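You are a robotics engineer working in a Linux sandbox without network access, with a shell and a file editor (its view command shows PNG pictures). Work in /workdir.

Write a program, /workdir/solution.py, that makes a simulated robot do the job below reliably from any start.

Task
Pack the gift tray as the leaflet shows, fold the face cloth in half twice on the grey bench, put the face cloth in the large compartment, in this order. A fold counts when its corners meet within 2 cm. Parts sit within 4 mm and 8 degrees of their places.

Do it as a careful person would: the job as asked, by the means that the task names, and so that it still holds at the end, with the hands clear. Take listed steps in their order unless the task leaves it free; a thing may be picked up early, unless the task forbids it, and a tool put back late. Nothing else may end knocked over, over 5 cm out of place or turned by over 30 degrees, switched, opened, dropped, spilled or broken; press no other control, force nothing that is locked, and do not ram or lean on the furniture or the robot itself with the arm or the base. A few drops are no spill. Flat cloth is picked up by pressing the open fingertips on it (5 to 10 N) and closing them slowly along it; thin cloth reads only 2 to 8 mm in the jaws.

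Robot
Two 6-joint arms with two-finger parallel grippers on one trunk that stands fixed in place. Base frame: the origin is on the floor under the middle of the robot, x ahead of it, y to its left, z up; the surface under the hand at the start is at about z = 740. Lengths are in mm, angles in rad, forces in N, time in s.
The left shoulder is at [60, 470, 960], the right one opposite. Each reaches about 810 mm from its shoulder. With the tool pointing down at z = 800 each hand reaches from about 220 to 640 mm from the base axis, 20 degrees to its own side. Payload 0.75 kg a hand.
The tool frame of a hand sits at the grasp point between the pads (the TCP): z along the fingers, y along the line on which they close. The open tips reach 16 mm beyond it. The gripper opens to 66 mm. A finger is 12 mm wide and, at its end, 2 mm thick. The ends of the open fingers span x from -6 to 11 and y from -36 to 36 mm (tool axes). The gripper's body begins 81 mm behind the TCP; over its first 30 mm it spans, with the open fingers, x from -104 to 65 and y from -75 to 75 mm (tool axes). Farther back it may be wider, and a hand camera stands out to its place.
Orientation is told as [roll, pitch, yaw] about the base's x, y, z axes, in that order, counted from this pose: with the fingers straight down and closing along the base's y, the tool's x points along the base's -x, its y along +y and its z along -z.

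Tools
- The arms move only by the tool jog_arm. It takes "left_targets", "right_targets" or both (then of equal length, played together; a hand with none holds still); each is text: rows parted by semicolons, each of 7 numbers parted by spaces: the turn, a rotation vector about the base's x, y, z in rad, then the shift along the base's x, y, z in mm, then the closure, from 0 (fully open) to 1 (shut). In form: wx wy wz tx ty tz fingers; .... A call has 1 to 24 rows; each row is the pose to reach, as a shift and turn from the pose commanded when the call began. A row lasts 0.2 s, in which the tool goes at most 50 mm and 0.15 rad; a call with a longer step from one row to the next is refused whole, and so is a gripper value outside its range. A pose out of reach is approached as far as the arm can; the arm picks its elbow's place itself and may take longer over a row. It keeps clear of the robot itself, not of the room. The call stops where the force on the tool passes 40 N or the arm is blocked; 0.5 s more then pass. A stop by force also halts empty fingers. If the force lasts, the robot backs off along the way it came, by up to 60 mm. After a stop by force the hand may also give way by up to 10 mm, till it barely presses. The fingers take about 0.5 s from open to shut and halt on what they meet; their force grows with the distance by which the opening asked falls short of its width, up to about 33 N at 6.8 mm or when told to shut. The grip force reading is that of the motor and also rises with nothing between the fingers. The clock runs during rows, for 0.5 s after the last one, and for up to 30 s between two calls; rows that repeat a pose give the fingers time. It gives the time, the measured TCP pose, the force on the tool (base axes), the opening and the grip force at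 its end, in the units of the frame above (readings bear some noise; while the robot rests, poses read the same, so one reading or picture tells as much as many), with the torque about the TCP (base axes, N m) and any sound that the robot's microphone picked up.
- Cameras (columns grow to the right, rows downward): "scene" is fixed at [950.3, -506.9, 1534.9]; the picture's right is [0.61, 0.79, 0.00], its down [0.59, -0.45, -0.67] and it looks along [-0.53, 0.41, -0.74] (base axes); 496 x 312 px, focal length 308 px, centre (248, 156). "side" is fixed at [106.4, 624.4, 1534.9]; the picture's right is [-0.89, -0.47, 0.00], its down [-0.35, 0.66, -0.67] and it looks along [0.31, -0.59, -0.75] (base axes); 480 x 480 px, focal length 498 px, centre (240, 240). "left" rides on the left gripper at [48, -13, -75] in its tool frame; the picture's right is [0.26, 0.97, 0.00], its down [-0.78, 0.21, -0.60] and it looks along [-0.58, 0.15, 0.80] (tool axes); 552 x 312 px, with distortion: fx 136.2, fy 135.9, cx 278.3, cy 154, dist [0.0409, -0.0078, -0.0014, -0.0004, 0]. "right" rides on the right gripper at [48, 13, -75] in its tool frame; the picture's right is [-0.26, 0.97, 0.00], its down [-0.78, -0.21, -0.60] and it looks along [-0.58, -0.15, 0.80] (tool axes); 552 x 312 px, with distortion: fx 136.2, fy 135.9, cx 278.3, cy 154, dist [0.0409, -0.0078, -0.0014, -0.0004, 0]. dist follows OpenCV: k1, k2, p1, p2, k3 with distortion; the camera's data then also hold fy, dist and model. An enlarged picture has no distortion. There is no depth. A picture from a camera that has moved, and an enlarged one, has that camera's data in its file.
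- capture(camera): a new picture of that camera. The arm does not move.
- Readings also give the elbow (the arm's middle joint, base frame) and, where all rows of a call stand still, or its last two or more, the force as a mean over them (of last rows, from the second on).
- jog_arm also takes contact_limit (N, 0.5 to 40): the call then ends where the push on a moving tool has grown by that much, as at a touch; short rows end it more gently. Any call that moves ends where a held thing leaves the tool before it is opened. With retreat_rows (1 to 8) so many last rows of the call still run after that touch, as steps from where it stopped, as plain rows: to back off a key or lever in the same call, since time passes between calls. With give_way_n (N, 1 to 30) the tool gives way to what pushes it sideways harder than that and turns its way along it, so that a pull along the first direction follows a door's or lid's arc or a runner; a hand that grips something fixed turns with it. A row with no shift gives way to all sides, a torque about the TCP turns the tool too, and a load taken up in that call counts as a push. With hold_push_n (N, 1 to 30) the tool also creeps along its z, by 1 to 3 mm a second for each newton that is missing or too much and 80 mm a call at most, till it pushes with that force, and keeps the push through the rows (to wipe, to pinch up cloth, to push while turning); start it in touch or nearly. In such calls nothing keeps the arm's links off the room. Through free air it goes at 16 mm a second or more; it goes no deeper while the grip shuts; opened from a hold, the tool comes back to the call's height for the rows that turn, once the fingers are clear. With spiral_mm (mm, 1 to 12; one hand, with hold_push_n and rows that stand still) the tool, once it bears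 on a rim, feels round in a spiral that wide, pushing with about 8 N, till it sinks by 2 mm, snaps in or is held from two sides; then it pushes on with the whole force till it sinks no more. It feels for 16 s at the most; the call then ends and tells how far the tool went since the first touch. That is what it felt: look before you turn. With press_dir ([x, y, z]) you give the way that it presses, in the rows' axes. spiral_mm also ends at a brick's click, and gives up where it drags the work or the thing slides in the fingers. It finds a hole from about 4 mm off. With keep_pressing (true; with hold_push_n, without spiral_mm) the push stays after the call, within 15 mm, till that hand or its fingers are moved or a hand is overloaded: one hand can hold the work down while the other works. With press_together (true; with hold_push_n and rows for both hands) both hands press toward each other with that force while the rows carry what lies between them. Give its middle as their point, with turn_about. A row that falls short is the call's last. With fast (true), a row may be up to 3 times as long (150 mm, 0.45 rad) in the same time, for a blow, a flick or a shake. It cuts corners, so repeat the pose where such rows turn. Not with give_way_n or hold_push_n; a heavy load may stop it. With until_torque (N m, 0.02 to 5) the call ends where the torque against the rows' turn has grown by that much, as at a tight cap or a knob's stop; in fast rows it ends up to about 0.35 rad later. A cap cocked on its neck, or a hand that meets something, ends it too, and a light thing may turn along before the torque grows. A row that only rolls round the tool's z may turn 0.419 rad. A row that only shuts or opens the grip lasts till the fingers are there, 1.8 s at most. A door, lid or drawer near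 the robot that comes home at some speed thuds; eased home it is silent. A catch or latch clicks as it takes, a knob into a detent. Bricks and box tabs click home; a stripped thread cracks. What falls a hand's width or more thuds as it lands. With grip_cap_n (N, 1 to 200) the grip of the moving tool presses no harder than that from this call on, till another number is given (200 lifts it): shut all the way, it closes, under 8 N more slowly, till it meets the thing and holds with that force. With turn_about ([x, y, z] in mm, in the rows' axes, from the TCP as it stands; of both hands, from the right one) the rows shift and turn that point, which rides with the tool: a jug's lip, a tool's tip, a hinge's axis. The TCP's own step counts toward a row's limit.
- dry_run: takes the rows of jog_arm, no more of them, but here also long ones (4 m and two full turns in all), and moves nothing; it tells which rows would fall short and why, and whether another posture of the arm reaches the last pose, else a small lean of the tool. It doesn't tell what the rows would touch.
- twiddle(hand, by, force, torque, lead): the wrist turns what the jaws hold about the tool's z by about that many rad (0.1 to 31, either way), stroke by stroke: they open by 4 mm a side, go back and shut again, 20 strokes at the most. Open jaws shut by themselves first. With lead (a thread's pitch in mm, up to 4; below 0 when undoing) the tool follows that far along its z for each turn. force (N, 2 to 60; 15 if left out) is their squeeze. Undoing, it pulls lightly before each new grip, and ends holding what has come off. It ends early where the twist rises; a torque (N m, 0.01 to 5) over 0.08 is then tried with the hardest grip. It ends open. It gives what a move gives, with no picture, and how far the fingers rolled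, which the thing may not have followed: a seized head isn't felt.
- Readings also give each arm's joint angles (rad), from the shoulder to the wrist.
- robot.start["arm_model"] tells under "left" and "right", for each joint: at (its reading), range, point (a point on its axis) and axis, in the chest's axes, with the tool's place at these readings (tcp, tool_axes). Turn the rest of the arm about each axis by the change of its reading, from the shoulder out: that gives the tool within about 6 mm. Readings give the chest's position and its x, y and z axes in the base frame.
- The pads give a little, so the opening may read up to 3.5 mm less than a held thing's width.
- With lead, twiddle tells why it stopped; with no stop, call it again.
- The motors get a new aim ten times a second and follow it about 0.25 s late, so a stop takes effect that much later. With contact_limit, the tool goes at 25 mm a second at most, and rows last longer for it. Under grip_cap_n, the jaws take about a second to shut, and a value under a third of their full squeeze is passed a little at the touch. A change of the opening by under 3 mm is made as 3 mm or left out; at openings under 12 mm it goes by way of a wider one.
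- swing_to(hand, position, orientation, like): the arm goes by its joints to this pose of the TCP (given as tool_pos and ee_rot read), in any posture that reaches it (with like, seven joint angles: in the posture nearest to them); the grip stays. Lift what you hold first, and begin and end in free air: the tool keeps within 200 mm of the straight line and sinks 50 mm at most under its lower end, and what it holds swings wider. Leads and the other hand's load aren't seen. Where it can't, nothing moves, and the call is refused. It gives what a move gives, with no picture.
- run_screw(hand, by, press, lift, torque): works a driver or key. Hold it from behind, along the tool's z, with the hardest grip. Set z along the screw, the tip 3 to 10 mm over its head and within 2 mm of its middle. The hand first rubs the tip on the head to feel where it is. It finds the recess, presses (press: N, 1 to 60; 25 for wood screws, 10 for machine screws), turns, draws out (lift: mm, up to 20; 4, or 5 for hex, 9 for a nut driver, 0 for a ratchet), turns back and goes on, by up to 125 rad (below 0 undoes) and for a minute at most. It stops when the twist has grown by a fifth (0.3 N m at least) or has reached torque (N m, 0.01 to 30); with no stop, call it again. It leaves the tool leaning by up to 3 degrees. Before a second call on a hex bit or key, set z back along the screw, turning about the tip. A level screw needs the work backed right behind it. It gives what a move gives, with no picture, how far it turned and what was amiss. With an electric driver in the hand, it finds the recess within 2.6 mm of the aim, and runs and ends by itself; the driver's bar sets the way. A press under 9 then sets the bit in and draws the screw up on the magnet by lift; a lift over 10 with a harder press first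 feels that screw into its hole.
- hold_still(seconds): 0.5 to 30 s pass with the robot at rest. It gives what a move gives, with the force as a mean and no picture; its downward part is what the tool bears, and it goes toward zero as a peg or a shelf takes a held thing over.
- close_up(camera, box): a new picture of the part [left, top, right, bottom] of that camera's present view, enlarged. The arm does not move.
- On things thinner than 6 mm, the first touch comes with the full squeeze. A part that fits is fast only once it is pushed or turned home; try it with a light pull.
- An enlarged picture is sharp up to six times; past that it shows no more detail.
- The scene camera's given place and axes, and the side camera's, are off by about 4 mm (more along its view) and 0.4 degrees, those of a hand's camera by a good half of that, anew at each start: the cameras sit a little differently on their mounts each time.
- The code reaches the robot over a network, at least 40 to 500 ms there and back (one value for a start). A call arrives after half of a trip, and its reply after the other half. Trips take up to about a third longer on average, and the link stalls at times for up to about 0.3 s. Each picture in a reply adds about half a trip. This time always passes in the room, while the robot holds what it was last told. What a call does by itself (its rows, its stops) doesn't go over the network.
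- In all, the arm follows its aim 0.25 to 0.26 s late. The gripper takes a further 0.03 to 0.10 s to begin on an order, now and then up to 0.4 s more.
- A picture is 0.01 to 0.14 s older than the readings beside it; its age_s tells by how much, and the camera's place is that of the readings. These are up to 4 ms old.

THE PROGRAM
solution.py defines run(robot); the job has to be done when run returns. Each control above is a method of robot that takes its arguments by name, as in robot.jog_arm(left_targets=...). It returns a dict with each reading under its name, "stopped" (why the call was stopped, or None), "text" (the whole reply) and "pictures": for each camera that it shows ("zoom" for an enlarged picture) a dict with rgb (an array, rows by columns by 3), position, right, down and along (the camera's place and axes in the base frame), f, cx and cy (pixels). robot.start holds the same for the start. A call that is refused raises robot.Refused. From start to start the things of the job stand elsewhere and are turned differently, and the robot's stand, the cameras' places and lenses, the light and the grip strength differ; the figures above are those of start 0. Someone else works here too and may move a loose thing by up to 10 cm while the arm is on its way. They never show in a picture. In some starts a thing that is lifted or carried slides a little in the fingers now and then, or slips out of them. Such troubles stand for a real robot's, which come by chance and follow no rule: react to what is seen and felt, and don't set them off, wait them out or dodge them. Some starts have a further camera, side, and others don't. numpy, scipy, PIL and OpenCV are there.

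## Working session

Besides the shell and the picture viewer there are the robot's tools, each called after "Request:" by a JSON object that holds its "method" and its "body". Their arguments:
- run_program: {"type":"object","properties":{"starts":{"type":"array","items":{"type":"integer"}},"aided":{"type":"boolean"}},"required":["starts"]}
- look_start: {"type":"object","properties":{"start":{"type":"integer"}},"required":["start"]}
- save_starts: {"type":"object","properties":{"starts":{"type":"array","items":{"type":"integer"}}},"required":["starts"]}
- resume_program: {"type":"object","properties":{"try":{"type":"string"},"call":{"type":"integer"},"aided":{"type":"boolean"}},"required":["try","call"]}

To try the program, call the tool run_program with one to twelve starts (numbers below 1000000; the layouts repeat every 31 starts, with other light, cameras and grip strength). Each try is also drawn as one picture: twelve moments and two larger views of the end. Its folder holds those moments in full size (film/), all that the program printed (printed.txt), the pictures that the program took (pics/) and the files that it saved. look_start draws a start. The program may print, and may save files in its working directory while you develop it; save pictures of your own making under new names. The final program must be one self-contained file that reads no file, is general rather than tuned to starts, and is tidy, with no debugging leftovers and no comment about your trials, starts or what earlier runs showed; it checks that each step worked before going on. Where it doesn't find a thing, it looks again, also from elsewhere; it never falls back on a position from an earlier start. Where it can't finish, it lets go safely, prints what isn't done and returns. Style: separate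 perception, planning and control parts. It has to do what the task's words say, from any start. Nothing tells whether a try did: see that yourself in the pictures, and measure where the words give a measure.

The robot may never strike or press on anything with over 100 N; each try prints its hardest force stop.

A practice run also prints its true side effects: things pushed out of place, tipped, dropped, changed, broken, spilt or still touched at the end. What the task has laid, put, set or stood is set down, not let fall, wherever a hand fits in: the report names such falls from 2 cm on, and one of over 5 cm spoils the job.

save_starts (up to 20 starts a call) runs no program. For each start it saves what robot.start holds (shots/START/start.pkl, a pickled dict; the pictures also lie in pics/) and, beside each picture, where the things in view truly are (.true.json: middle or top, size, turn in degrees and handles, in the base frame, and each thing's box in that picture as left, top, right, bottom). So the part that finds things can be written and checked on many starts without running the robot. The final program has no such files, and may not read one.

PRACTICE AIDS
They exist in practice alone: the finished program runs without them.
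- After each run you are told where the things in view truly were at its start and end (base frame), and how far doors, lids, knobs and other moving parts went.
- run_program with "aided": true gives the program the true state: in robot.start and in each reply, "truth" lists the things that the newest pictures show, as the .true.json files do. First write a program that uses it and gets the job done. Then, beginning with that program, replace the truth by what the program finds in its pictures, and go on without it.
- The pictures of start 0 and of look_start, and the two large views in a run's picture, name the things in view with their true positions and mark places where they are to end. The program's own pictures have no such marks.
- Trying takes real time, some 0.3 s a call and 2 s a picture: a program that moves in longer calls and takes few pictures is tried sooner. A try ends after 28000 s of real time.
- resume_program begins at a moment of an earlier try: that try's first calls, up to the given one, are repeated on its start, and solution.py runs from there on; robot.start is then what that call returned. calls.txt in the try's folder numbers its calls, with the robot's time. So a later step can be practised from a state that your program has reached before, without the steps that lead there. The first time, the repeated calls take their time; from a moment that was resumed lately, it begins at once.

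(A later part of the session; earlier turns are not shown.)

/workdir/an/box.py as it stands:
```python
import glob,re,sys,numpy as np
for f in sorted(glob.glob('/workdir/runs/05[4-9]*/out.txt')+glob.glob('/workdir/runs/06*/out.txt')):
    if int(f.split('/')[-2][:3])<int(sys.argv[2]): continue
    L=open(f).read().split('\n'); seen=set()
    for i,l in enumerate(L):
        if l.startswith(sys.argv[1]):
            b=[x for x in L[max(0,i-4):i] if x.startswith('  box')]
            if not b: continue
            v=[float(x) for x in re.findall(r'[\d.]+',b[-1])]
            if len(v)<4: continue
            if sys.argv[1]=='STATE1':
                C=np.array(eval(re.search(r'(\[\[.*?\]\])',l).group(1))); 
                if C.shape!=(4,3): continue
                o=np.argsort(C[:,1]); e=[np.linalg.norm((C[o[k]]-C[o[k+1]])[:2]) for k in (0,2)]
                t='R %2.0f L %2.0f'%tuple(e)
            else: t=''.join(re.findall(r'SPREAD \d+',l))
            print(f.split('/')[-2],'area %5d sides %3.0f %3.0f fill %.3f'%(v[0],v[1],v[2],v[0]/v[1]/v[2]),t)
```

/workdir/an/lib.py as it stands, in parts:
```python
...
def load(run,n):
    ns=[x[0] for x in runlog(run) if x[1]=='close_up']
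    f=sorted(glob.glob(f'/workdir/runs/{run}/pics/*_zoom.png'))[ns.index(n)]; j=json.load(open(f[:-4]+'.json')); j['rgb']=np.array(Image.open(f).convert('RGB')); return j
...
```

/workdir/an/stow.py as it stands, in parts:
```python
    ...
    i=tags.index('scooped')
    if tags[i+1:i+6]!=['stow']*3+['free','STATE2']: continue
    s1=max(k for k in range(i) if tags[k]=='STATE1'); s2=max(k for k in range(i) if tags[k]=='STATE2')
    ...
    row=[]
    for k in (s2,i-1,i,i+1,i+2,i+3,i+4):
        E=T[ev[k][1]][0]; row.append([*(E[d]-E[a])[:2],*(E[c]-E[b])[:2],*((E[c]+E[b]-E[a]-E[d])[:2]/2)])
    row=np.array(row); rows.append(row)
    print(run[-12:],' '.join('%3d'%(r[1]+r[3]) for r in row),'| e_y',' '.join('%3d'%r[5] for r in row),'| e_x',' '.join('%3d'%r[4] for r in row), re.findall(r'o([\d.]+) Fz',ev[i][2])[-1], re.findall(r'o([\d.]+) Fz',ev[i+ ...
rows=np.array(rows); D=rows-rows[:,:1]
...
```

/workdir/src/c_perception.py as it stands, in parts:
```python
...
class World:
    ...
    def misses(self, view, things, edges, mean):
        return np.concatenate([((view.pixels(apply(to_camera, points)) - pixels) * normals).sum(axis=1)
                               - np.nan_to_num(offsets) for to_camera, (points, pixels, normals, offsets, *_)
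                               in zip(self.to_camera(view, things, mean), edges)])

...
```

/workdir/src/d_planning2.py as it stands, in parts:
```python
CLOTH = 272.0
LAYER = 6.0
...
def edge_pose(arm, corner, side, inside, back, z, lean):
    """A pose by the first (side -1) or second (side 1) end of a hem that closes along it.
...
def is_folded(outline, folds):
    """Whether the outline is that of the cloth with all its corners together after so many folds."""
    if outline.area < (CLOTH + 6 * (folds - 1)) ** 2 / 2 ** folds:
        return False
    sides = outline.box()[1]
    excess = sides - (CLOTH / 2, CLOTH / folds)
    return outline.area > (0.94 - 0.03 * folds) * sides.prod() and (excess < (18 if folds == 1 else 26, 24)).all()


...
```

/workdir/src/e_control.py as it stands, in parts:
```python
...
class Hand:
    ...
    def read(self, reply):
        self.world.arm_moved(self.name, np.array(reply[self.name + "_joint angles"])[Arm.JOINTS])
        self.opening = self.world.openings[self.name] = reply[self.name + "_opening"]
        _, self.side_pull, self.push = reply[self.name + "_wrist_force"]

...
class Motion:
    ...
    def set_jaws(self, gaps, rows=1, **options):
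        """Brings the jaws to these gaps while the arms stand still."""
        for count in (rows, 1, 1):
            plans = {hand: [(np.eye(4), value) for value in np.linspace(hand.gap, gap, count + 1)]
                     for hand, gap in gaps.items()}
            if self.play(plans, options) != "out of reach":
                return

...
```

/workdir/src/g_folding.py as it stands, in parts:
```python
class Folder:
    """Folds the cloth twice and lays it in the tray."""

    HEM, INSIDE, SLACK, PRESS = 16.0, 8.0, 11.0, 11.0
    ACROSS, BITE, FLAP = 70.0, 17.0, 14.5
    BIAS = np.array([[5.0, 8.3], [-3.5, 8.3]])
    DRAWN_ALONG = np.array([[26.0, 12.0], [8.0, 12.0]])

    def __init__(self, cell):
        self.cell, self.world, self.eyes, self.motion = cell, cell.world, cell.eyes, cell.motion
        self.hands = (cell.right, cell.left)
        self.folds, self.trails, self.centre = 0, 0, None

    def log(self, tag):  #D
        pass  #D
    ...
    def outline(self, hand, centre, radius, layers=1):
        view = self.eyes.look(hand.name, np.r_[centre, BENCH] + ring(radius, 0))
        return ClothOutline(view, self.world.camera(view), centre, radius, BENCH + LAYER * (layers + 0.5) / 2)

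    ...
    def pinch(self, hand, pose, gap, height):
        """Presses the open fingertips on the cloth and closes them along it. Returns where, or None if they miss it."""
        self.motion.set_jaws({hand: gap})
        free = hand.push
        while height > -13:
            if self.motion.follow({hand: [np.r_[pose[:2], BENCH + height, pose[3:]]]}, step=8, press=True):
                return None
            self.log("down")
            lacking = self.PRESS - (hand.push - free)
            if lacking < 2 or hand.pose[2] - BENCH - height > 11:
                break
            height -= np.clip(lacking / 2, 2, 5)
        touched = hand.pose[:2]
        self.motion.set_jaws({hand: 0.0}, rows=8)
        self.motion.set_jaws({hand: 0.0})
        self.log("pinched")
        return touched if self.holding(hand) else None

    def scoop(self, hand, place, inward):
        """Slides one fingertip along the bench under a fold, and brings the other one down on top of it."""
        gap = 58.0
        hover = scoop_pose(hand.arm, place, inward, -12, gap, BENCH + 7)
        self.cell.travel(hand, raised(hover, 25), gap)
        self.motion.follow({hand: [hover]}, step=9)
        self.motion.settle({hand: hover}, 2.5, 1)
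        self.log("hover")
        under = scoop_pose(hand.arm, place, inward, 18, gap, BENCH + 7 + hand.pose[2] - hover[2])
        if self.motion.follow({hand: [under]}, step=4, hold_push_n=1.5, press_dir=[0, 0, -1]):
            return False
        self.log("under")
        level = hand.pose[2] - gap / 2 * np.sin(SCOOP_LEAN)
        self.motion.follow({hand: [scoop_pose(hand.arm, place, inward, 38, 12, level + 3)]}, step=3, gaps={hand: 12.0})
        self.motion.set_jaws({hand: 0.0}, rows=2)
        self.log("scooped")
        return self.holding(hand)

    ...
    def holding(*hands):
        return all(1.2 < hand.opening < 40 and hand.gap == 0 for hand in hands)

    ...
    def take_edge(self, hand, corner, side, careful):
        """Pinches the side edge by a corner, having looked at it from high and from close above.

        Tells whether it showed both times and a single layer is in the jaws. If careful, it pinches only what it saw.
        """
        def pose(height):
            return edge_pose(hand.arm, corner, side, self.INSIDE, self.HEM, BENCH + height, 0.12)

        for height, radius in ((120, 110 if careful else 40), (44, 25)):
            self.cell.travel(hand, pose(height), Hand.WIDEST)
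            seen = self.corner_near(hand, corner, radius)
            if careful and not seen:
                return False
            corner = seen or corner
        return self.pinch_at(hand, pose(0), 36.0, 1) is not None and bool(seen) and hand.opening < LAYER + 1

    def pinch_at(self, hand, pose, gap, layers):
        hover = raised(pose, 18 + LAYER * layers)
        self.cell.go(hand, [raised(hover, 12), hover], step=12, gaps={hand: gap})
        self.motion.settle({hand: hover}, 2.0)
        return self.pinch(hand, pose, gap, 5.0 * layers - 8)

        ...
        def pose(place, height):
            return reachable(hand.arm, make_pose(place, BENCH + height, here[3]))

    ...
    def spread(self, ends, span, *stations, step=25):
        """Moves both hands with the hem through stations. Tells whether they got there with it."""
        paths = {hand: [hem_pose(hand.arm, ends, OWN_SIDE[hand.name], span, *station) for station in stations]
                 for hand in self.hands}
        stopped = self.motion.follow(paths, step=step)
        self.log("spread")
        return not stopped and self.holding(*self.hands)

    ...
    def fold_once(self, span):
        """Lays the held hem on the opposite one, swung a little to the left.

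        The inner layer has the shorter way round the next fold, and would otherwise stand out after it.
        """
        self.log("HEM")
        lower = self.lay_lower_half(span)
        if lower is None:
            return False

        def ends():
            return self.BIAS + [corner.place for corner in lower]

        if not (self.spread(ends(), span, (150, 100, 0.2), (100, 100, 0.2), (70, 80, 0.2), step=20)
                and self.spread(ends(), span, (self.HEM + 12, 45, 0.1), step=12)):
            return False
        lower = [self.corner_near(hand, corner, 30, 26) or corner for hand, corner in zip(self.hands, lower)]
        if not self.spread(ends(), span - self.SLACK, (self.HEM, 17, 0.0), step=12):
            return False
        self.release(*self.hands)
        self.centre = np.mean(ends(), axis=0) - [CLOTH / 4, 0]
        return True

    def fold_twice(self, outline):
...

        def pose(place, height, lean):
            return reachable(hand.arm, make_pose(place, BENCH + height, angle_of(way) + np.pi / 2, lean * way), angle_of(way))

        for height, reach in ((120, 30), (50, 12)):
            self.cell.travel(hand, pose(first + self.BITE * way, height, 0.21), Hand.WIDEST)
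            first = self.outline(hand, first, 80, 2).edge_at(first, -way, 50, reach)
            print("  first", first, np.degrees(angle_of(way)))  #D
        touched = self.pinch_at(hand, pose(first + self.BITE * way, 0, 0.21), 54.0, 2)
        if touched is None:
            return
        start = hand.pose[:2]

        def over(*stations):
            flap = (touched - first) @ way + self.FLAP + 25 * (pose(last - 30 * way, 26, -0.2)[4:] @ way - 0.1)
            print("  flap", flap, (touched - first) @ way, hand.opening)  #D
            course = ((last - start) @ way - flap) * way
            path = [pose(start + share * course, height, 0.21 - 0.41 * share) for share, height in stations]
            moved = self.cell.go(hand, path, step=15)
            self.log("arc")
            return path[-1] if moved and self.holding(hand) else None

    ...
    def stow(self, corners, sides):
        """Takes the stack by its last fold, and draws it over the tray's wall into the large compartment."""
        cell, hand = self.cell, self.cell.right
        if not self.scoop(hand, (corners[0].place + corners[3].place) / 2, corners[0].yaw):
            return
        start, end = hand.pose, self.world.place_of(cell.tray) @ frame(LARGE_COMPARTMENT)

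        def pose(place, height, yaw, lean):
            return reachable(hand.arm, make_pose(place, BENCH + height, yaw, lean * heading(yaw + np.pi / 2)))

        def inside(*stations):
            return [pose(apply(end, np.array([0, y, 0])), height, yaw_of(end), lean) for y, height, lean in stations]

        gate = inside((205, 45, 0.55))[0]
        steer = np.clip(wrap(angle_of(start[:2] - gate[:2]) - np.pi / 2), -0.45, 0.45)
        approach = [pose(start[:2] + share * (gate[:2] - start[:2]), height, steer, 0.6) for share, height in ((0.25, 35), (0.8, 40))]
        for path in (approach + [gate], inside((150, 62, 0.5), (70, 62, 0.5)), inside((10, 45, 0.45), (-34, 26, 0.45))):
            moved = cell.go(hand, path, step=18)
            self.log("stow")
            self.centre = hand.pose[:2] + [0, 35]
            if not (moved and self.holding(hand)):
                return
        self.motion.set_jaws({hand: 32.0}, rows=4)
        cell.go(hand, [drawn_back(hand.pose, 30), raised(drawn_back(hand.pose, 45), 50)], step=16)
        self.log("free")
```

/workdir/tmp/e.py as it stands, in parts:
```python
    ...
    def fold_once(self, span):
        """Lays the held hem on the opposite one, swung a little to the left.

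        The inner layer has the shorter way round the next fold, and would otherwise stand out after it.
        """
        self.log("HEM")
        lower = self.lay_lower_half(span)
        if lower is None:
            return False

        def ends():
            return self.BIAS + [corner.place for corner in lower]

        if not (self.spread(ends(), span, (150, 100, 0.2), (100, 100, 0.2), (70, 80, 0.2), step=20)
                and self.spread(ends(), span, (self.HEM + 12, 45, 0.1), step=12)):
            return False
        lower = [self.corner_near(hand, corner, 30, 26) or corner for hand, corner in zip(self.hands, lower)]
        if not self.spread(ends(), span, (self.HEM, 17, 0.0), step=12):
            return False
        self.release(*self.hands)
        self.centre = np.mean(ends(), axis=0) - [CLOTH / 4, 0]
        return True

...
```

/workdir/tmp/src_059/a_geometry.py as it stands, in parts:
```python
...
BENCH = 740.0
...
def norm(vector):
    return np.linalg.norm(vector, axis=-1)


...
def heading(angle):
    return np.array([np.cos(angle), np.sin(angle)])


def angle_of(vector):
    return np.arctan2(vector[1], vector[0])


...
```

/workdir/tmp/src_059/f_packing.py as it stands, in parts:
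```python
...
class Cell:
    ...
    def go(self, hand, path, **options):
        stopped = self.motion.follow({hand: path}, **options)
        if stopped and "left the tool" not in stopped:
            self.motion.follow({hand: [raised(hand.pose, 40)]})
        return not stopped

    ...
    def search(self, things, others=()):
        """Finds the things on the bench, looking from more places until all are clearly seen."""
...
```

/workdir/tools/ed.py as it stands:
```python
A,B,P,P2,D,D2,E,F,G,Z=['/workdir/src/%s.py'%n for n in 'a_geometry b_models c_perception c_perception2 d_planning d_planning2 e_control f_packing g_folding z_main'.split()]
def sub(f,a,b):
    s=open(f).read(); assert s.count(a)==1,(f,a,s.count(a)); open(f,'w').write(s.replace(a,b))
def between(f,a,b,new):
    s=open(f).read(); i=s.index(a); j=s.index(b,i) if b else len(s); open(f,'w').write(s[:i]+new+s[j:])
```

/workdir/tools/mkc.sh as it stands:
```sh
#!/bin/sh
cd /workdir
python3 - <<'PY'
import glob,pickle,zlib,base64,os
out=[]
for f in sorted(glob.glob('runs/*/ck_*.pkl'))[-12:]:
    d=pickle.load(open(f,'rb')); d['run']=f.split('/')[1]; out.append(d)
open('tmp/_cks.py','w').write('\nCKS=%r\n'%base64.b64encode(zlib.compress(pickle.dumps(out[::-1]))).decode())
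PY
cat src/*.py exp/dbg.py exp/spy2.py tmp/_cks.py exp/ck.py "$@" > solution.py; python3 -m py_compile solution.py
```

```bash
cd /workdir; for r in 057_start31 058_start55 060_start100 063_start219; do echo == $r; sed -n '/    def fold_twice/,/    def stow/p' runs/$r/solution.py > tmp/f2_$r.txt; diff tmp/f2_$r.txt <(sed -n '/    def fold_twice/,/    def stow/p' src/g_folding.py); done; python3 an/f2.py '057*' '058*' '060*' | cut -c1-170
```

```text
== 057_start31
22,23c22,23
<             path = [pose(start + share * ((last - start) @ way - flap) * way, height, 0.21 - 0.41 * share)
<                     for share, height in stations]
---
>             course = ((last - start) @ way - flap) * way
>             path = [pose(start + share * course, height, 0.21 - 0.41 * share) for share, height in stations]
== 058_start55
22,23c22,23
<             path = [pose(start + share * ((last - start) @ way - flap) * way, height, 0.21 - 0.41 * share)
<                     for share, height in stations]
---
>             course = ((last - start) @ way - flap) * way
>             path = [pose(start + share * course, height, 0.21 - 0.41 * share) for share, height in stations]
== 060_start100
22,23c22,23
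<             path = [pose(start + share * ((last - start) @ way - flap) * way, height, 0.21 - 0.41 * share)
<                     for share, height in stations]
---
>             course = ((last - start) @ way - flap) * way
>             path = [pose(start + share * course, height, 0.21 - 0.41 * share) for share, height in stations]
== 063_start219
22c22
<             course = ((last - start) @ way - flap) * way + self.DRIFT * heading(angle_of(way) + np.pi / 2)
---
>             course = ((last - start) @ way - flap) * way
run /057_start31 werr -1.6 L  -5,  1 Rr   3, 11 o  7.0 bite 16.9 flap 28.4 hand_last   5,-30 last_a -64, -1 b   2,  5 c   3, 13
run /057_start39 werr  0.1 L  -7,  1 Rr   3, 11 o  7.4 bite 16.1 flap 25.1 hand_last   5,-23 last_a -74,  6 b   1,  2 c   1, 10
run /057_start41 werr  0.1 L   4, -9 Rr  -3,  6 o 10.4 bite 16.3 flap 23.3 hand_last  -1,-24 last_a -61, -6 b   2,  1 c  -8, 18
run /057_start43 werr -0.8 L  -9,  4 Rr   5, 14 o  7.0 bite 17.7 flap 30.7 hand_last   3,-28 last_a -75,  4 b   0,  3 c   3,  7
run /057_start45 werr  0.4 L  -3,  4 Rr   3, 11 o  6.6 bite 19.0 flap 38.0 hand_last   4,-37 last_a -67,  7 b   3, -6 c   5,  2
run /057_start46 werr -1.2 L  -6,  5 Rr   7, 13 o  6.8 bite 16.3 flap 26.3 hand_last   1,-28 last_a -73,  4 b  -3,  7 c   0, 12
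run /057_start48 werr  0.6 L   2, -7 Rr  -1, 17 o  6.3 bite 16.6 flap 30.6 hand_last   2,-29 last_a -65,  3 b   0,  0 c   0,  8
run /057_start52 werr -1.4 L  -5, -7 Rr  -8,  5 o  7.2 bite 16.6 flap 30.1 hand_last   3,-31 last_a -62, -7 b   9, -6 c  -7, 12
run /057_start53 werr  1.4 L   1, -6 Rr  -8, 11 o  6.7 bite 15.3 flap 22.8 hand_last   4,-23 last_a -67,  3 b   9,  1 c   0, 14
run /057_start68 werr -1.0 L  -3,  1 Rr   0, 14 o  5.9 bite 18.3 flap 29.3 hand_last  -1,-30 last_a -62, -1 b  -2, -1 c  -2,  6
run /058_start55 werr -0.7 L -10,  4 Rr   3, 13 o  7.0 bite 17.3 flap 26.8 hand_last   2,-27 last_a -69,  5 b  -3,  8 c  -1, 12
run /058_start56 werr -1.2 L -12,  1 Rr   4, 13 o  6.5 bite 19.0 flap 40.0 hand_last   0,-42 last_a -65,  1 b  -1, -1 c   1,  2
run /058_start57 werr -0.7 L -10, -3 Rr   3, 16 o  7.4 bite 21.1 flap 29.6 hand_last   1,-32 last_a -75,  5 b  -5,  2 c  -2, -3
run /058_start58 werr -1.1 L  -7,  3 Rr   2, 13 o  6.3 bite 17.1 flap 28.6 hand_last   1,-28 last_a -63,  0 b   1,  4 c   1,  9
run /058_start60 werr -1.4 L -13,  3 Rr   2, 15 o  7.0 bite 17.7 flap 25.7 hand_last   0,-27 last_a -65,  2 b  -9,  5 c  -4,  6
run /058_start62 werr -1.4 L  -8, -1 Rr   8, 20 o  6.6 bite 18.6 flap 28.1 hand_last   4,-27 last_a -68, -3 b  -4,  4 c   6,  3
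run /058_start63 werr  0.2 L  -8,  3 Rr  -1, 23 o  6.3 bite 16.0 flap 27.0 hand_last   5,-26 last_a -72,  3 b  -4, -1 c  -3,  6
run /058_start69 werr -1.6 L  -9, -1 Rr   2, 13 o  7.0 bite 16.3 flap 29.3 hand_last   2,-28 last_a -63, -4 b   0,  0 c   2,  2
run /058_start71 werr 11.9 L  -9, 22 Rr  -3, 36 o  7.0 bite 27.3 flap 31.8 hand_last   2,-32 last_a -74, 19 b -59, 26 c -62, 12
run 060_start100 werr -0.1 L   2,-13 Rr  -7,  4 o  8.5 bite 19.1 flap 31.1 hand_last   1,-29 last_a -64, -7 b  11,-13 c  -4,  7
run 060_start102 werr -0.4 L  -6, -7 Rr  -1, 13 o  6.1 bite 16.8 flap 27.8 hand_last   4,-28 last_a -70, -4 b   0,  2 c   4,  6
run 060_start110 werr -0.9 L  -9,  5 Rr   9, 13 o  5.5 bite 15.6 flap 28.1 hand_last   6,-28 last_a -70,  7 b  -1, 16 c   7, 16
run 060_start111 werr -1.3 L  -6, -1 Rr  -2,  8 o  6.8 bite 18.0 flap 26.0 hand_last   1,-26 last_a -58, -3 b   0,  7 c  -6, 18
run 060_start113 werr -1.3 L  -4,  0 Rr   4, 13 o  6.1 bite 16.7 flap 23.7 hand_last  -3,-23 last_a -67, -1 b  -5, 11 c  -3, 15
run 060_start116 werr -0.6 L  -7,  0 Rr   0, 10 o  7.5 bite 16.8 flap 23.3 hand_last   1,-24 last_a -70,  2 b  -6,  0 c  -4,  6
run 060_start118 werr -0.6 L  -4,  3 Rr   3,  9 o  6.5 bite 20.0 flap 38.5 hand_last   3,-36 last_a -61,  0 b   5, -5 c   2,  9
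run 060_start119 werr -0.8 L  -8, -2 Rr  -3,  8 o  6.8 bite 17.1 flap 24.1 hand_last  -2,-26 last_a -73,  1 b  -1,  5 c  -8, 17
run 060_start493 werr  0.1 L   1, -6 Rr   1,  8 o  6.5 bite 17.9 flap 28.4 hand_last   2,-27 last_a -63, -5 b   5, -1 c   1, 12
run /060_start93 werr -1.0 L  -8,  1 Rr   8, 12 o  6.5 bite 17.3 flap 29.8 hand_last   4,-30 last_a -71, -2 b  -1,  9 c   1, 15
run /060_start97 werr -0.6 L  -3,-13 Rr -10,  4 o  6.6 bite 16.7 flap 25.7 hand_last   2,-25 last_a -67,-11 b   5, -3 c  -8, 10
run /060_start99 werr -0.6 L  -5, -7 Rr  -3,  7 o  7.2 bite 16.5 flap 27.0 hand_last  -1,-25 last_a -62, -8 b  -1, -1 c  -8, 11
werr -0.7 0.8 2.3
L [-6.   0.2] [3.8 4.7] [4.1 6.5]
Rr [ 1.7 12.8] [4.  3.3] [4.8 6. ]
o 6.8 0.4 0.8
bite 17.1 1.1 2.2
flap 28.1 3.2 4.1
hand_last [  1.8 -27.8] [2.9 3.2] [2.3 4.1]
last_a [-66.9   0.4] [5.7 5.6] [4.7 5.7]
bH [ 46.2 -28.5] [4.9 5.9] [ 8.4 10.3]
cH [61.6 20.5] [6.8 6.9] [10.7  7.9]
bz 44.0 8.9 6.7
Hz 25.0 2.2 2.0
db [18.6 59.6] [4.1 7.4] [ 4.7 11.1]
dc [ 1.6 16.9] [1.2 7.5] [1.7 9.5]
b [0. 2.] [4.1 4.4] [11.4  7. ]
c [-0.2 10. ] [4.6 5.7] [11.6  5. ]
d [-5.9  1.1] [3.8 4.7] [4.2 6.5]
sb [ 2.8 -5. ] [1.5 2.8] [2.1 3.4]
sc [-0.9 -1. ] [1.5 1.8] [1.5 2.9]
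sd [-0.1  2.1] [1.2 2. ] [0.9 2.8]
```

```bash
cd /workdir; cat > an/reg2.py <<'E'
import pickle,numpy as np,itertools
R=[r for r in pickle.load(open('/workdir/tmp/f2rows.pkl','rb')) if abs(r['werr'])<5]
e=np.array([(r['b']+r['c']-r['d'])/2 for r in R]); ef=e+np.array([(r['sb']+r['sc']-r['sd'])/2 for r in R])
X=dict(o=[r['o'] for r in R],bite=[r['bite'] for r in R],flap=[r['flap'] for r in R],leanterm=[r['flap']-r['bite'] for r in R],hx=[r['hand_last'][0] for r in R],hy=[r['hand_last'][1] for r in R],miss=[r['hand_last'][1]+r['flap'] for r in R],Hz=[r['Hz'] for r in R],
 werr=[r['werr'] for r in R],diff=[r['Rr'][1]-r['L'][1] for r in R],Ly=[r['L'][1] for r in R],lasta=[r['last_a'][1]-max(0,r['L'][1]) for r in R],skew=[r['Rr'][0]-r['L'][0] for r in R],mx=[r['Rr'][0]+r['L'][0] for r in R])
print(len(R),e.mean(0).round(1),e.std(0).round(1),ef.mean(0).round(1),ef.std(0).round(1)); print({k:(np.mean(v).round(1),np.std(v).round(1)) for k,v in X.items()})
for Y,name in ((e[:,0],'ex'),(e[:,1],'ey')):
  out=[]
  for n in (0,1,2,3,4):
    for ks in itertools.combinations(X,n):
        A=np.c_[np.ones(len(R)),*[np.array(X[k])-np.mean(X[k]) for k in ks]] if ks else np.ones((len(R),1)); H=A@np.linalg.pinv(A); res=(Y-H@Y)/(1-np.diag(H))
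        out.append((float(np.sqrt((res**2).mean()).round(2)),ks,(np.linalg.pinv(A)@Y).round(2)))
  print(name,out[0])
  for n in (1,2,3,4): [print('  ',o) for o in sorted([o for o in out if len(o[1])==n],key=lambda o:o[0])[:3]]
E
python3 an/reg2.py
```

```text
30 [2.1 6. ] [3.  4.7] [3.  2.1] [2.7 5.5]
{'o': (np.float64(6.9), np.float64(0.9)), 'bite': (np.float64(17.4), np.float64(1.3)), 'flap': (np.float64(28.4), np.float64(4.2)), 'leanterm': (np.float64(11.1), np.float64(3.5)), 'hx': (np.float64(1.9), np.float64(2.4)), 'hy': (np.float64(-28.2), np.float64(4.1)), 'miss': (np.float64(0.2), np.float64(1.4)), 'Hz': (np.float64(25.7), np.float64(2.0)), 'werr': (np.float64(-0.6), np.float64(0.7)), 'diff': (np.float64(13.1), np.float64(4.5)), 'Ly': (np.float64(-1.5), np.float64(5.1)), 'lasta': (np.float64(-1.6), np.float64(3.8)), 'skew': (np.float64(6.3), np.float64(7.8)), 'mx': (np.float64(-4.7), np.float64(4.4))}
ex (3.11, (), array([2.06]))
   (2.24, ('hx',), array([2.06, 0.91]))
   (2.53, ('leanterm',), array([2.06, 0.52]))
   (2.6, ('flap',), array([2.06, 0.42]))
   (1.79, ('hx', 'hy'), array([ 2.06,  0.85, -0.33]))
   (1.84, ('flap', 'hx'), array([2.06, 0.33, 0.8 ]))
   (1.9, ('leanterm', 'hx'), array([2.06, 0.37, 0.75]))
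   (1.66, ('flap', 'hx', 'skew'), array([2.06, 0.29, 0.76, 0.11]))
   (1.66, ('hx', 'hy', 'skew'), array([ 2.06,  0.81, -0.28,  0.1 ]))
   (1.68, ('leanterm', 'hx', 'skew'), array([2.06, 0.33, 0.7 , 0.11]))
   (1.68, ('leanterm', 'hx', 'hy', 'skew'), array([ 2.06,  0.16,  0.76, -0.16,  0.1 ]))
   (1.68, ('hx', 'hy', 'Ly', 'skew'), array([ 2.06,  0.83, -0.29, -0.1 ,  0.15]))
   (1.69, ('o', 'flap', 'hx', 'skew'), array([ 2.06, -0.38,  0.28,  0.74,  0.09]))
ey (4.82, (), array([5.97]))
   (3.83, ('flap',), array([ 5.97, -0.71]))
   (4.01, ('hy',), array([5.97, 0.67]))
   (4.08, ('bite',), array([ 5.97, -2.02]))
   (3.77, ('flap', 'lasta'), array([ 5.97, -0.7 , -0.26]))
   (3.86, ('bite', 'flap'), array([ 5.97, -1.  , -0.52]))
   (3.86, ('bite', 'leanterm'), array([ 5.97, -1.51, -0.52]))
   (3.71, ('flap', 'lasta', 'mx'), array([ 5.97, -0.74, -0.33,  0.28]))
   (3.76, ('bite', 'flap', 'lasta'), array([ 5.97, -0.97, -0.51, -0.25]))
   (3.76, ('bite', 'leanterm', 'lasta'), array([ 5.97, -1.48, -0.51, -0.25]))
   (3.62, ('flap', 'diff', 'Ly', 'mx'), array([ 5.97, -0.73, -0.4 , -0.38,  0.29]))
   (3.66, ('bite', 'flap', 'lasta', 'mx'), array([ 5.97, -0.92, -0.56, -0.32,  0.27]))
   (3.66, ('bite', 'leanterm', 'lasta', 'mx'), array([ 5.97, -1.48, -0.56, -0.32,  0.27]))
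```

```bash
cd /workdir; python3 an/box.py STATE1 57 | head -30; head -c 900 runs/065_start1024/calls.txt; echo; wc -l runs/065_start1024/calls.txt; ls runs/065_start1024 runs/065_start1024/pics | head -30; cat tools/seq.sh; cat tools/final.sh
```

```text
057_start31 area 38745 sides 141 285 fill 0.966 R 11 L  5
057_start33 area 38533 sides 142 285 fill 0.952 R 14 L  6
057_start39 area 39475 sides 142 287 fill 0.964 R 11 L  7
057_start41 area 38639 sides 142 284 fill 0.959 R  7 L 10
057_start43 area 38333 sides 142 286 fill 0.947 R 15 L  9
057_start44 area 39015 sides 145 288 fill 0.936 R 19 L  3
057_start45 area 38440 sides 139 285 fill 0.971 R 12 L  5
057_start46 area 39039 sides 143 286 fill 0.952 R 15 L  8
057_start48 area 38715 sides 142 285 fill 0.958 R 17 L  7
057_start52 area 39920 sides 145 289 fill 0.952 R 10 L  9
057_start53 area 38775 sides 142 285 fill 0.963 R 14 L  6
057_start68 area 38812 sides 141 283 fill 0.974 R 14 L  3
058_start55 area 39421 sides 142 287 fill 0.963 R 13 L 11
058_start56 area 39279 sides 144 285 fill 0.960 R 13 L 12
058_start57 area 39658 sides 147 283 fill 0.957 R 16 L 11
058_start58 area 39261 sides 141 287 fill 0.966 R 13 L  8
058_start60 area 39461 sides 142 288 fill 0.962 R 15 L 13
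058_start62 area 39200 sides 144 285 fill 0.956 R 22 L  8
058_start63 area 39666 sides 141 287 fill 0.977 R 23 L  8
058_start69 area 38883 sides 143 284 fill 0.958 R 13 L  9
058_start71 area 36286 sides 141 297 fill 0.865 R 36 L 24
059_start183 area 38714 sides 144 285 fill 0.946 R 18 L 27
059_start214 area 39988 sides 145 286 fill 0.962 R 18 L 13
059_start338 area 39575 sides 146 285 fill 0.949 R 14 L 12
059_start462 area 39861 sides 149 286 fill 0.938 R 10 L 15
060_start100 area 39241 sides 144 286 fill 0.949 R  8 L 13
060_start102 area 38889 sides 143 286 fill 0.954 R 13 L  9
060_start110 area 39809 sides 146 286 fill 0.953 R 16 L 10
060_start111 area 39094 sides 142 286 fill 0.965 R  8 L  6
060_start113 area 38719 sides 142 284 fill 0.956 R 14 L  4
1 0.2 s close_up
2 0.7 s close_up
3 3.0 s jog_arm
4 5.2 s jog_arm
5 5.5 s close_up
6 8.2 s jog_arm
7 8.5 s close_up
8 11.9 s jog_arm
9 12.2 s close_up
10 16.4 s jog_arm
11 16.7 s close_up
12 21.0 s jog_arm
13 22.0 s jog_arm
14 22.3 s close_up
15 26.0 s jog_arm
16 26.3 s close_up
17 30.6 s jog_arm
18 30.9 s close_up
19 31.4 s close_up
20 35.3 s jog_arm
21 35.7 s close_up
22 38.8 s jog_arm
23 39.1 s close_up
24 39.6 s close_up
25 41.7 s jog_arm
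26 42.0 s close_up
27 42.6 s close_up
28 44.9 s jog_arm
29 45.2 s close_up
30 46.5 s jog_arm
31 48.0 s jog_arm
32 49.0 s jog_arm
33 50.3 s jog_arm
34 52.0 s jog_arm
35 53.2 s jog_arm
36 53.6 s close_up
37 59.2 s jog_arm
38 59.5 s close_up
39 61.7 s jog_arm
40 62.0 s close_up
41 64.2 s jog_arm
42 64.5 s close_up
43 66.4 s jog_arm
44 68.9 s jog_arm
45 70.5 s jog_arm
46 71.8 s jog_arm
47 72.1 s close_up
48 74.4 s jog_arm
49 74.8 s close_up
50 76.9 s jo
1005 runs/065_start1024/calls.txt
runs/065_start1024:
calls.txt
film
film.png
pics
printed.txt
solution.py

runs/065_start1024/pics:
000_left.json
000_left.png
000_right.json
000_right.png
000_scene.json
000_scene.png
000_side.json
000_side.png
001_zoom.json
001_zoom.png
002_zoom.json
002_zoom.png
006_zoom.json
006_zoom.png
008_zoom.json
008_zoom.png
011_zoom.json
011_zoom.png
013_zoom.json
013_zoom.png
017_zoom.json
#!/bin/sh
cd /workdir; for r in runs/$1_*; do f=$r/out.txt; echo ${r#runs/} $(grep "^trailed\|^FAILED\|^HEM\|^STATE[12]\|^pair  \|^ALL\|^TROUB\|^dragged\|^TRIAL\|^COARSE\|^FOLDED\|^[A-Za-z]*Error: [^d]" $f | awk '{print $1 ($1=="FOLDED"?$2:"")}' | sed 's/STATE1//; s/STATE//; s/trailed/T/; s/FAILED/f/; s/pair/./; s/dragged/d/; s/HEM/H/; s/COARSE/C/; s/TRIAL\(.\)/[\1] /; s/FOLDED//' | tr -d '\n') $(grep "^END" $f | grep -o "SPREAD [0-9]*"); done
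#!/bin/sh
cd /workdir; cat src/*.py | grep -v '#D$' | grep -v '^ *self\.log("' > ${1:-solution.py}; python3 -m py_compile ${1:-solution.py}
```

```bash
cd /workdir; cat > an/miss.py <<'E'
import glob,re,sys,numpy as np
for run in sorted(sum([glob.glob('runs/'+p) for p in sys.argv[1:]],[])):
    try: L=open(run+'/out.txt').read().split('\n')
    except: continue
    for i,l in enumerate(L):
        if l.startswith('pinched'):
            j=i-1
            while L[j].startswith('down'): j-=1
            if not L[j].startswith('  near'): continue
            h=L[j].split()[1][0]
            m=re.search(r'\| %s \[([^\]]*)\] o([\d.]+) Fz(-?\d+)'%h,l); d=re.search(r'\| %s \[([^\]]*)\] o([\d.]+) Fz(-?\d+)'%h,L[i-1])
            if not m or not d: continue
            p=np.array([float(x) for x in m.group(1).split()]); C=np.array(eval(re.search(r'\[\[.*?\]\]',L[i-1]).group(0))) if ' rel ' not in L[i-1] else None
            if C is None: continue
            k=np.linalg.norm(C[:,:2]-p[:2],axis=1).argmin()
            print(run[5:],h,'o',m.group(2),'at',p.round(),'reach %.0f'%np.linalg.norm(p[:2]-[60,470*(1 if h=='l' else -1)]),'downs',i-1-j,'Fz',d.group(3),'corner',(C[k]-p).round(),'seen' if 'array' in L[j] else 'unseen')
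E
python3 an/miss.py '05[7-9]*' '06*' > tmp/miss.txt; wc -l tmp/miss.txt; awk '$4<1.3' tmp/miss.txt; awk '$4>=7' tmp/miss.txt | wc -l
```

```text
274 tmp/miss.txt
059_start183 r o 0.0 at [ 613. -144.  744.] reach 642 downs 2 Fz 7 corner [ -6. -14.  -0.] seen
059_start183 r o 0.0 at [ 617. -143.  746.] reach 646 downs 2 Fz 6 corner [ -9. -17.  -1.] seen
060_start110 l o 0.0 at [468. 108. 746.] reach 546 downs 3 Fz 16 corner [ 16. -20.   3.] unseen
061_start150 l o 0.4 at [540.  90. 748.] reach 612 downs 1 Fz 20 corner [12. 18. -1.] unseen
062_start215 l o 0.0 at [472.  30. 742.] reach 603 downs 1 Fz 19 corner [14. -0.  0.] seen
064_start290 l o 0.0 at [551. 132. 757.] reach 596 downs 1 Fz 25 corner [ 14.   7. -14.] seen
066_start1039 l o 0.0 at [548.  72. 738.] reach 630 downs 1 Fz 8 corner [15.  6.  6.] seen
066_start1039 l o 0.0 at [334. 128. 738.] reach 438 downs 2 Fz 20 corner [ 40. -54.  22.] unseen
30
```

```bash
cd /workdir; cp -r src tmp/src_066; PYTHONPATH=tools python3 - <<'E'
from ed import *
sub(G,"HEM, INSIDE, SLACK, PRESS = 16.0, 8.0, 11.0, 11.0","HEM, INSIDE, SLACK, PRESS = 16.0, 8.0, 22.0, 11.0")
sub(G,"ACROSS, BITE, FLAP = 70.0, 17.0, 14.5","ACROSS, BITE, FLAP = 70.0, 17.0, 30.6")
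sub(G,"BIAS = np.array([[5.0, 8.3], [-3.5, 8.3]])","BIAS = np.array([[6.3, 11.0], [1.3, 11.0]])")
sub(G,"""        if not (self.spread(ends(), span, (150, 100, 0.2), (100, 100, 0.2), (70, 80, 0.2), step=20)
                and self.spread(ends(), span, (self.HEM + 12, 45, 0.1), step=12)):""","""        span -= self.SLACK
        if not (self.spread(ends(), span + 4, (150, 100, 0.2), (100, 100, 0.2), (70, 80, 0.2), step=20)
                and self.spread(ends(), span, (self.HEM + 12, 45, 0.1), step=12)):""")
sub(G,"if not self.spread(ends(), span - self.SLACK, (self.HEM, 17, 0.0), step=12):","if not self.spread(ends(), span, (self.HEM, 17, 0.0), step=12):")
between(G,"        touched = self.pinch_at(hand, pose(first + self.BITE * way, 0, 0.21), 54.0, 2)","            moved = self.cell.go(hand, path, step=15)","""        if not self.pinch_at(hand, pose(first + self.BITE * way, 0, 0.21), 54.0, 2):
            return
        start = hand.pose[:2]

        def over(*stations):
            lean = pose(last - self.FLAP * way, 26, -0.2)[4:] @ way
            landing = last - self.FLAP * way - 14 * lean * heading(angle_of(way) - np.pi / 4)
            print("  flap", self.FLAP + 10 * lean, lean + 17, hand.opening)  #D
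            path = [pose(start + share * (landing - start), height, 0.21 - 0.41 * share) for share, height in stations]
""")
sub(G,"""closes them along it. Returns where, or None if they miss it.\"\"\"""","""closes them along it. Tells whether they have it.\"\"\"""")
sub(G,"""step=8, press=True):
                return None""","""step=8, press=True):
                return False""")
sub(G,"""        touched = hand.pose[:2]
""","")
sub(G,"return touched if self.holding(hand) else None","return self.holding(hand)")
sub(G,"""        return self.pinch_at(hand, pose(0), 36.0, 1) is not None and bool(seen) and hand.opening < LAYER + 1""","""        pinched = self.pinch_at(hand, pose(0), 36.0, 1)
        self.misses[hand] = 0 if pinched else (self.misses[hand] + 1) % 4
        return pinched and bool(seen) and hand.opening < LAYER + 1""")
sub(G,"""            return edge_pose(hand.arm, corner, side, self.INSIDE, self.HEM, BENCH + height, 0.12)""","""            return edge_pose(hand.arm, corner, side, self.INSIDE + 4 * self.misses[hand], self.HEM, BENCH + height, 0.12)""")
sub(G,"""        self.folds, self.trails, self.centre = 0, 0, None
""","""        self.folds, self.trails, self.centre = 0, 0, None
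        self.misses = dict.fromkeys(self.hands, 0)
""")
sub(D2,"""    return outline.area > (0.94 - 0.03 * folds) * sides.prod() and (excess < (18 if folds == 1 else 26, 24)).all()""","""    return (outline.area > max(0.94 - 0.03 * folds, (CLOTH / 2 - 4.5) / sides[0]) * sides.prod()
            and (excess < (18 if folds == 1 else 26, 24)).all())""")
E
sed -n '/def fold_twice/,/def stow/p' src/g_folding.py; grep -n "pinch(\|pinch_at(" src/*.py; python3 an/box.py STATE2 57 | awk '{print $3/$6}' | sort -n | head -5
```

```text
    def fold_twice(self, outline):
        """Lays the right end of the once folded cloth on its left end, moving along the first fold."""
        hand = self.cell.right
        first, last = fold_ends(outline, self.ACROSS)
        way = unit(last - first)

        def pose(place, height, lean):
            return reachable(hand.arm, make_pose(place, BENCH + height, angle_of(way) + np.pi / 2, lean * way), angle_of(way))

        for height, reach in ((120, 30), (50, 12)):
            self.cell.travel(hand, pose(first + self.BITE * way, height, 0.21), Hand.WIDEST)
            first = self.outline(hand, first, 80, 2).edge_at(first, -way, 50, reach)
            print("  first", first, np.degrees(angle_of(way)))  #D
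        if not self.pinch_at(hand, pose(first + self.BITE * way, 0, 0.21), 54.0, 2):
            return
        start = hand.pose[:2]

        def over(*stations):
            lean = pose(last - self.FLAP * way, 26, -0.2)[4:] @ way
            landing = last - self.FLAP * way - 14 * lean * heading(angle_of(way) - np.pi / 4)
            print("  flap", self.FLAP + 10 * lean, lean + 17, hand.opening)  #D
            path = [pose(start + share * (landing - start), height, 0.21 - 0.41 * share) for share, height in stations]
            moved = self.cell.go(hand, path, step=15)
            self.log("arc")
            return path[-1] if moved and self.holding(hand) else None

        if over((0.05, 60), (0.25, 102), (0.5, 118), (0.6, 114)) is None:
            return
        last = self.outline(hand, last, 80, 2).edge_at(last, way, 50, 30)
        print("  last", last)  #D
        end = over((0.8, 92), (0.95, 55), (1, 26))
        if end is None:
            return
        self.motion.settle({hand: end}, 2.0, 1)
        self.motion.follow({hand: [hand.pose + np.r_[14 * way, 6, 0, 0, 0]]}, step=3, gaps={hand: 30.0})
        self.log("open")
        self.cell.go(hand, [raised(hand.pose, 30), raised(hand.pose, 70)], step=14)
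        self.log("free")
        self.centre = last - CLOTH / 4 * way + (self.ACROSS - CLOTH / 4) * heading(angle_of(way) + np.pi / 2)

    def stow(self, corners, sides):
src/f_packing.py:296:        if self.folder.pinch(right, pose, 44.0, 10.0) is not None:
src/g_folding.py:102:    def pinch(self, hand, pose, gap, height):
src/g_folding.py:175:        pinched = self.pinch_at(hand, pose(0), 36.0, 1)
src/g_folding.py:179:    def pinch_at(self, hand, pose, gap, layers):
src/g_folding.py:183:        return self.pinch(hand, pose, gap, 5.0 * layers - 8)
src/g_folding.py:193:        self.pinch(hand, poses[hand][0], gap, 10.0)
src/g_folding.py:365:        if not self.pinch_at(hand, pose(first + self.BITE * way, 0, 0.21), 54.0, 2):
123.658
127.317
133.576
133.81
133.866
```

```bash
cd /workdir; PYTHONPATH=tools python3 - <<'E'
from ed import *
sub(F,"if self.folder.pinch(right, pose, 44.0, 10.0) is not None:","if self.folder.pinch(right, pose, 44.0, 10.0):")
sub(D2,"""    return (outline.area > max(0.94 - 0.03 * folds, (CLOTH / 2 - 4.5) / sides[0]) * sides.prod()
            and (excess < (18 if folds == 1 else 26, 24)).all())""","""    if folds == 1 and outline.area / sides[1] < CLOTH / 2 - 4.5:
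        return False
    return outline.area > (0.94 - 0.03 * folds) * sides.prod() and (excess < (18 if folds == 1 else 26, 24)).all()""")
sub(G,"""    BIAS = np""","""    UNDER = (18, 38)
    BIAS = np""")
sub(G,"place, inward, 18, gap,","place, inward, self.UNDER[0], gap,")
sub(G,"place, inward, 38, 12,","place, inward, self.UNDER[1], 12,")
sub(G,"""        self.motion.set_jaws({hand: 32.0}, rows=4)
""","""        self.motion.set_jaws({hand: 32.0}, rows=4)
        self.log("opened")
""")
E
sed -i "s/if tags\[i+1:i+6\]!=\['stow'\]\*3+\['free','STATE2'\]: continue/if tags[i+1:i+7]!=['stow']*3+['opened','free','STATE2']: continue/; s/for k in (s2,i-1,i,i+1,i+2,i+3,i+4):/for k in (s2,i-1,i,i+1,i+2,i+3,i+4,i+5):/; s/    print(run\[-12:\],/    print(run[-12:],re.findall('VARIANT.*',open(run+'\/out.txt').read()),/" an/stow.py
cat exp/g1.py > exp/g7.py; cat >> exp/g7.py <<'E'
_scoop=Folder.scoop
def _scoop2(s,*a):
    s.UNDER=((12,52),(8,22),(26,58))[int(s.motion.robot.start['pictures']['scene']['position'][0]*10)%3]; print('VARIANT',s.UNDER)
    return _scoop(s,*a)
Folder.scoop=_scoop2
E
tools/mkc.sh exp/g7.py; grep -n "^LIMIT" exp/*.py | head -3
```

```text
exp/dbg.py:8:LIMIT = [1000, 1900]
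exp/g3.py:1:LIMIT[:]=[1500,1500]
exp/g4.py:1:LIMIT[:]=[200,480]
```

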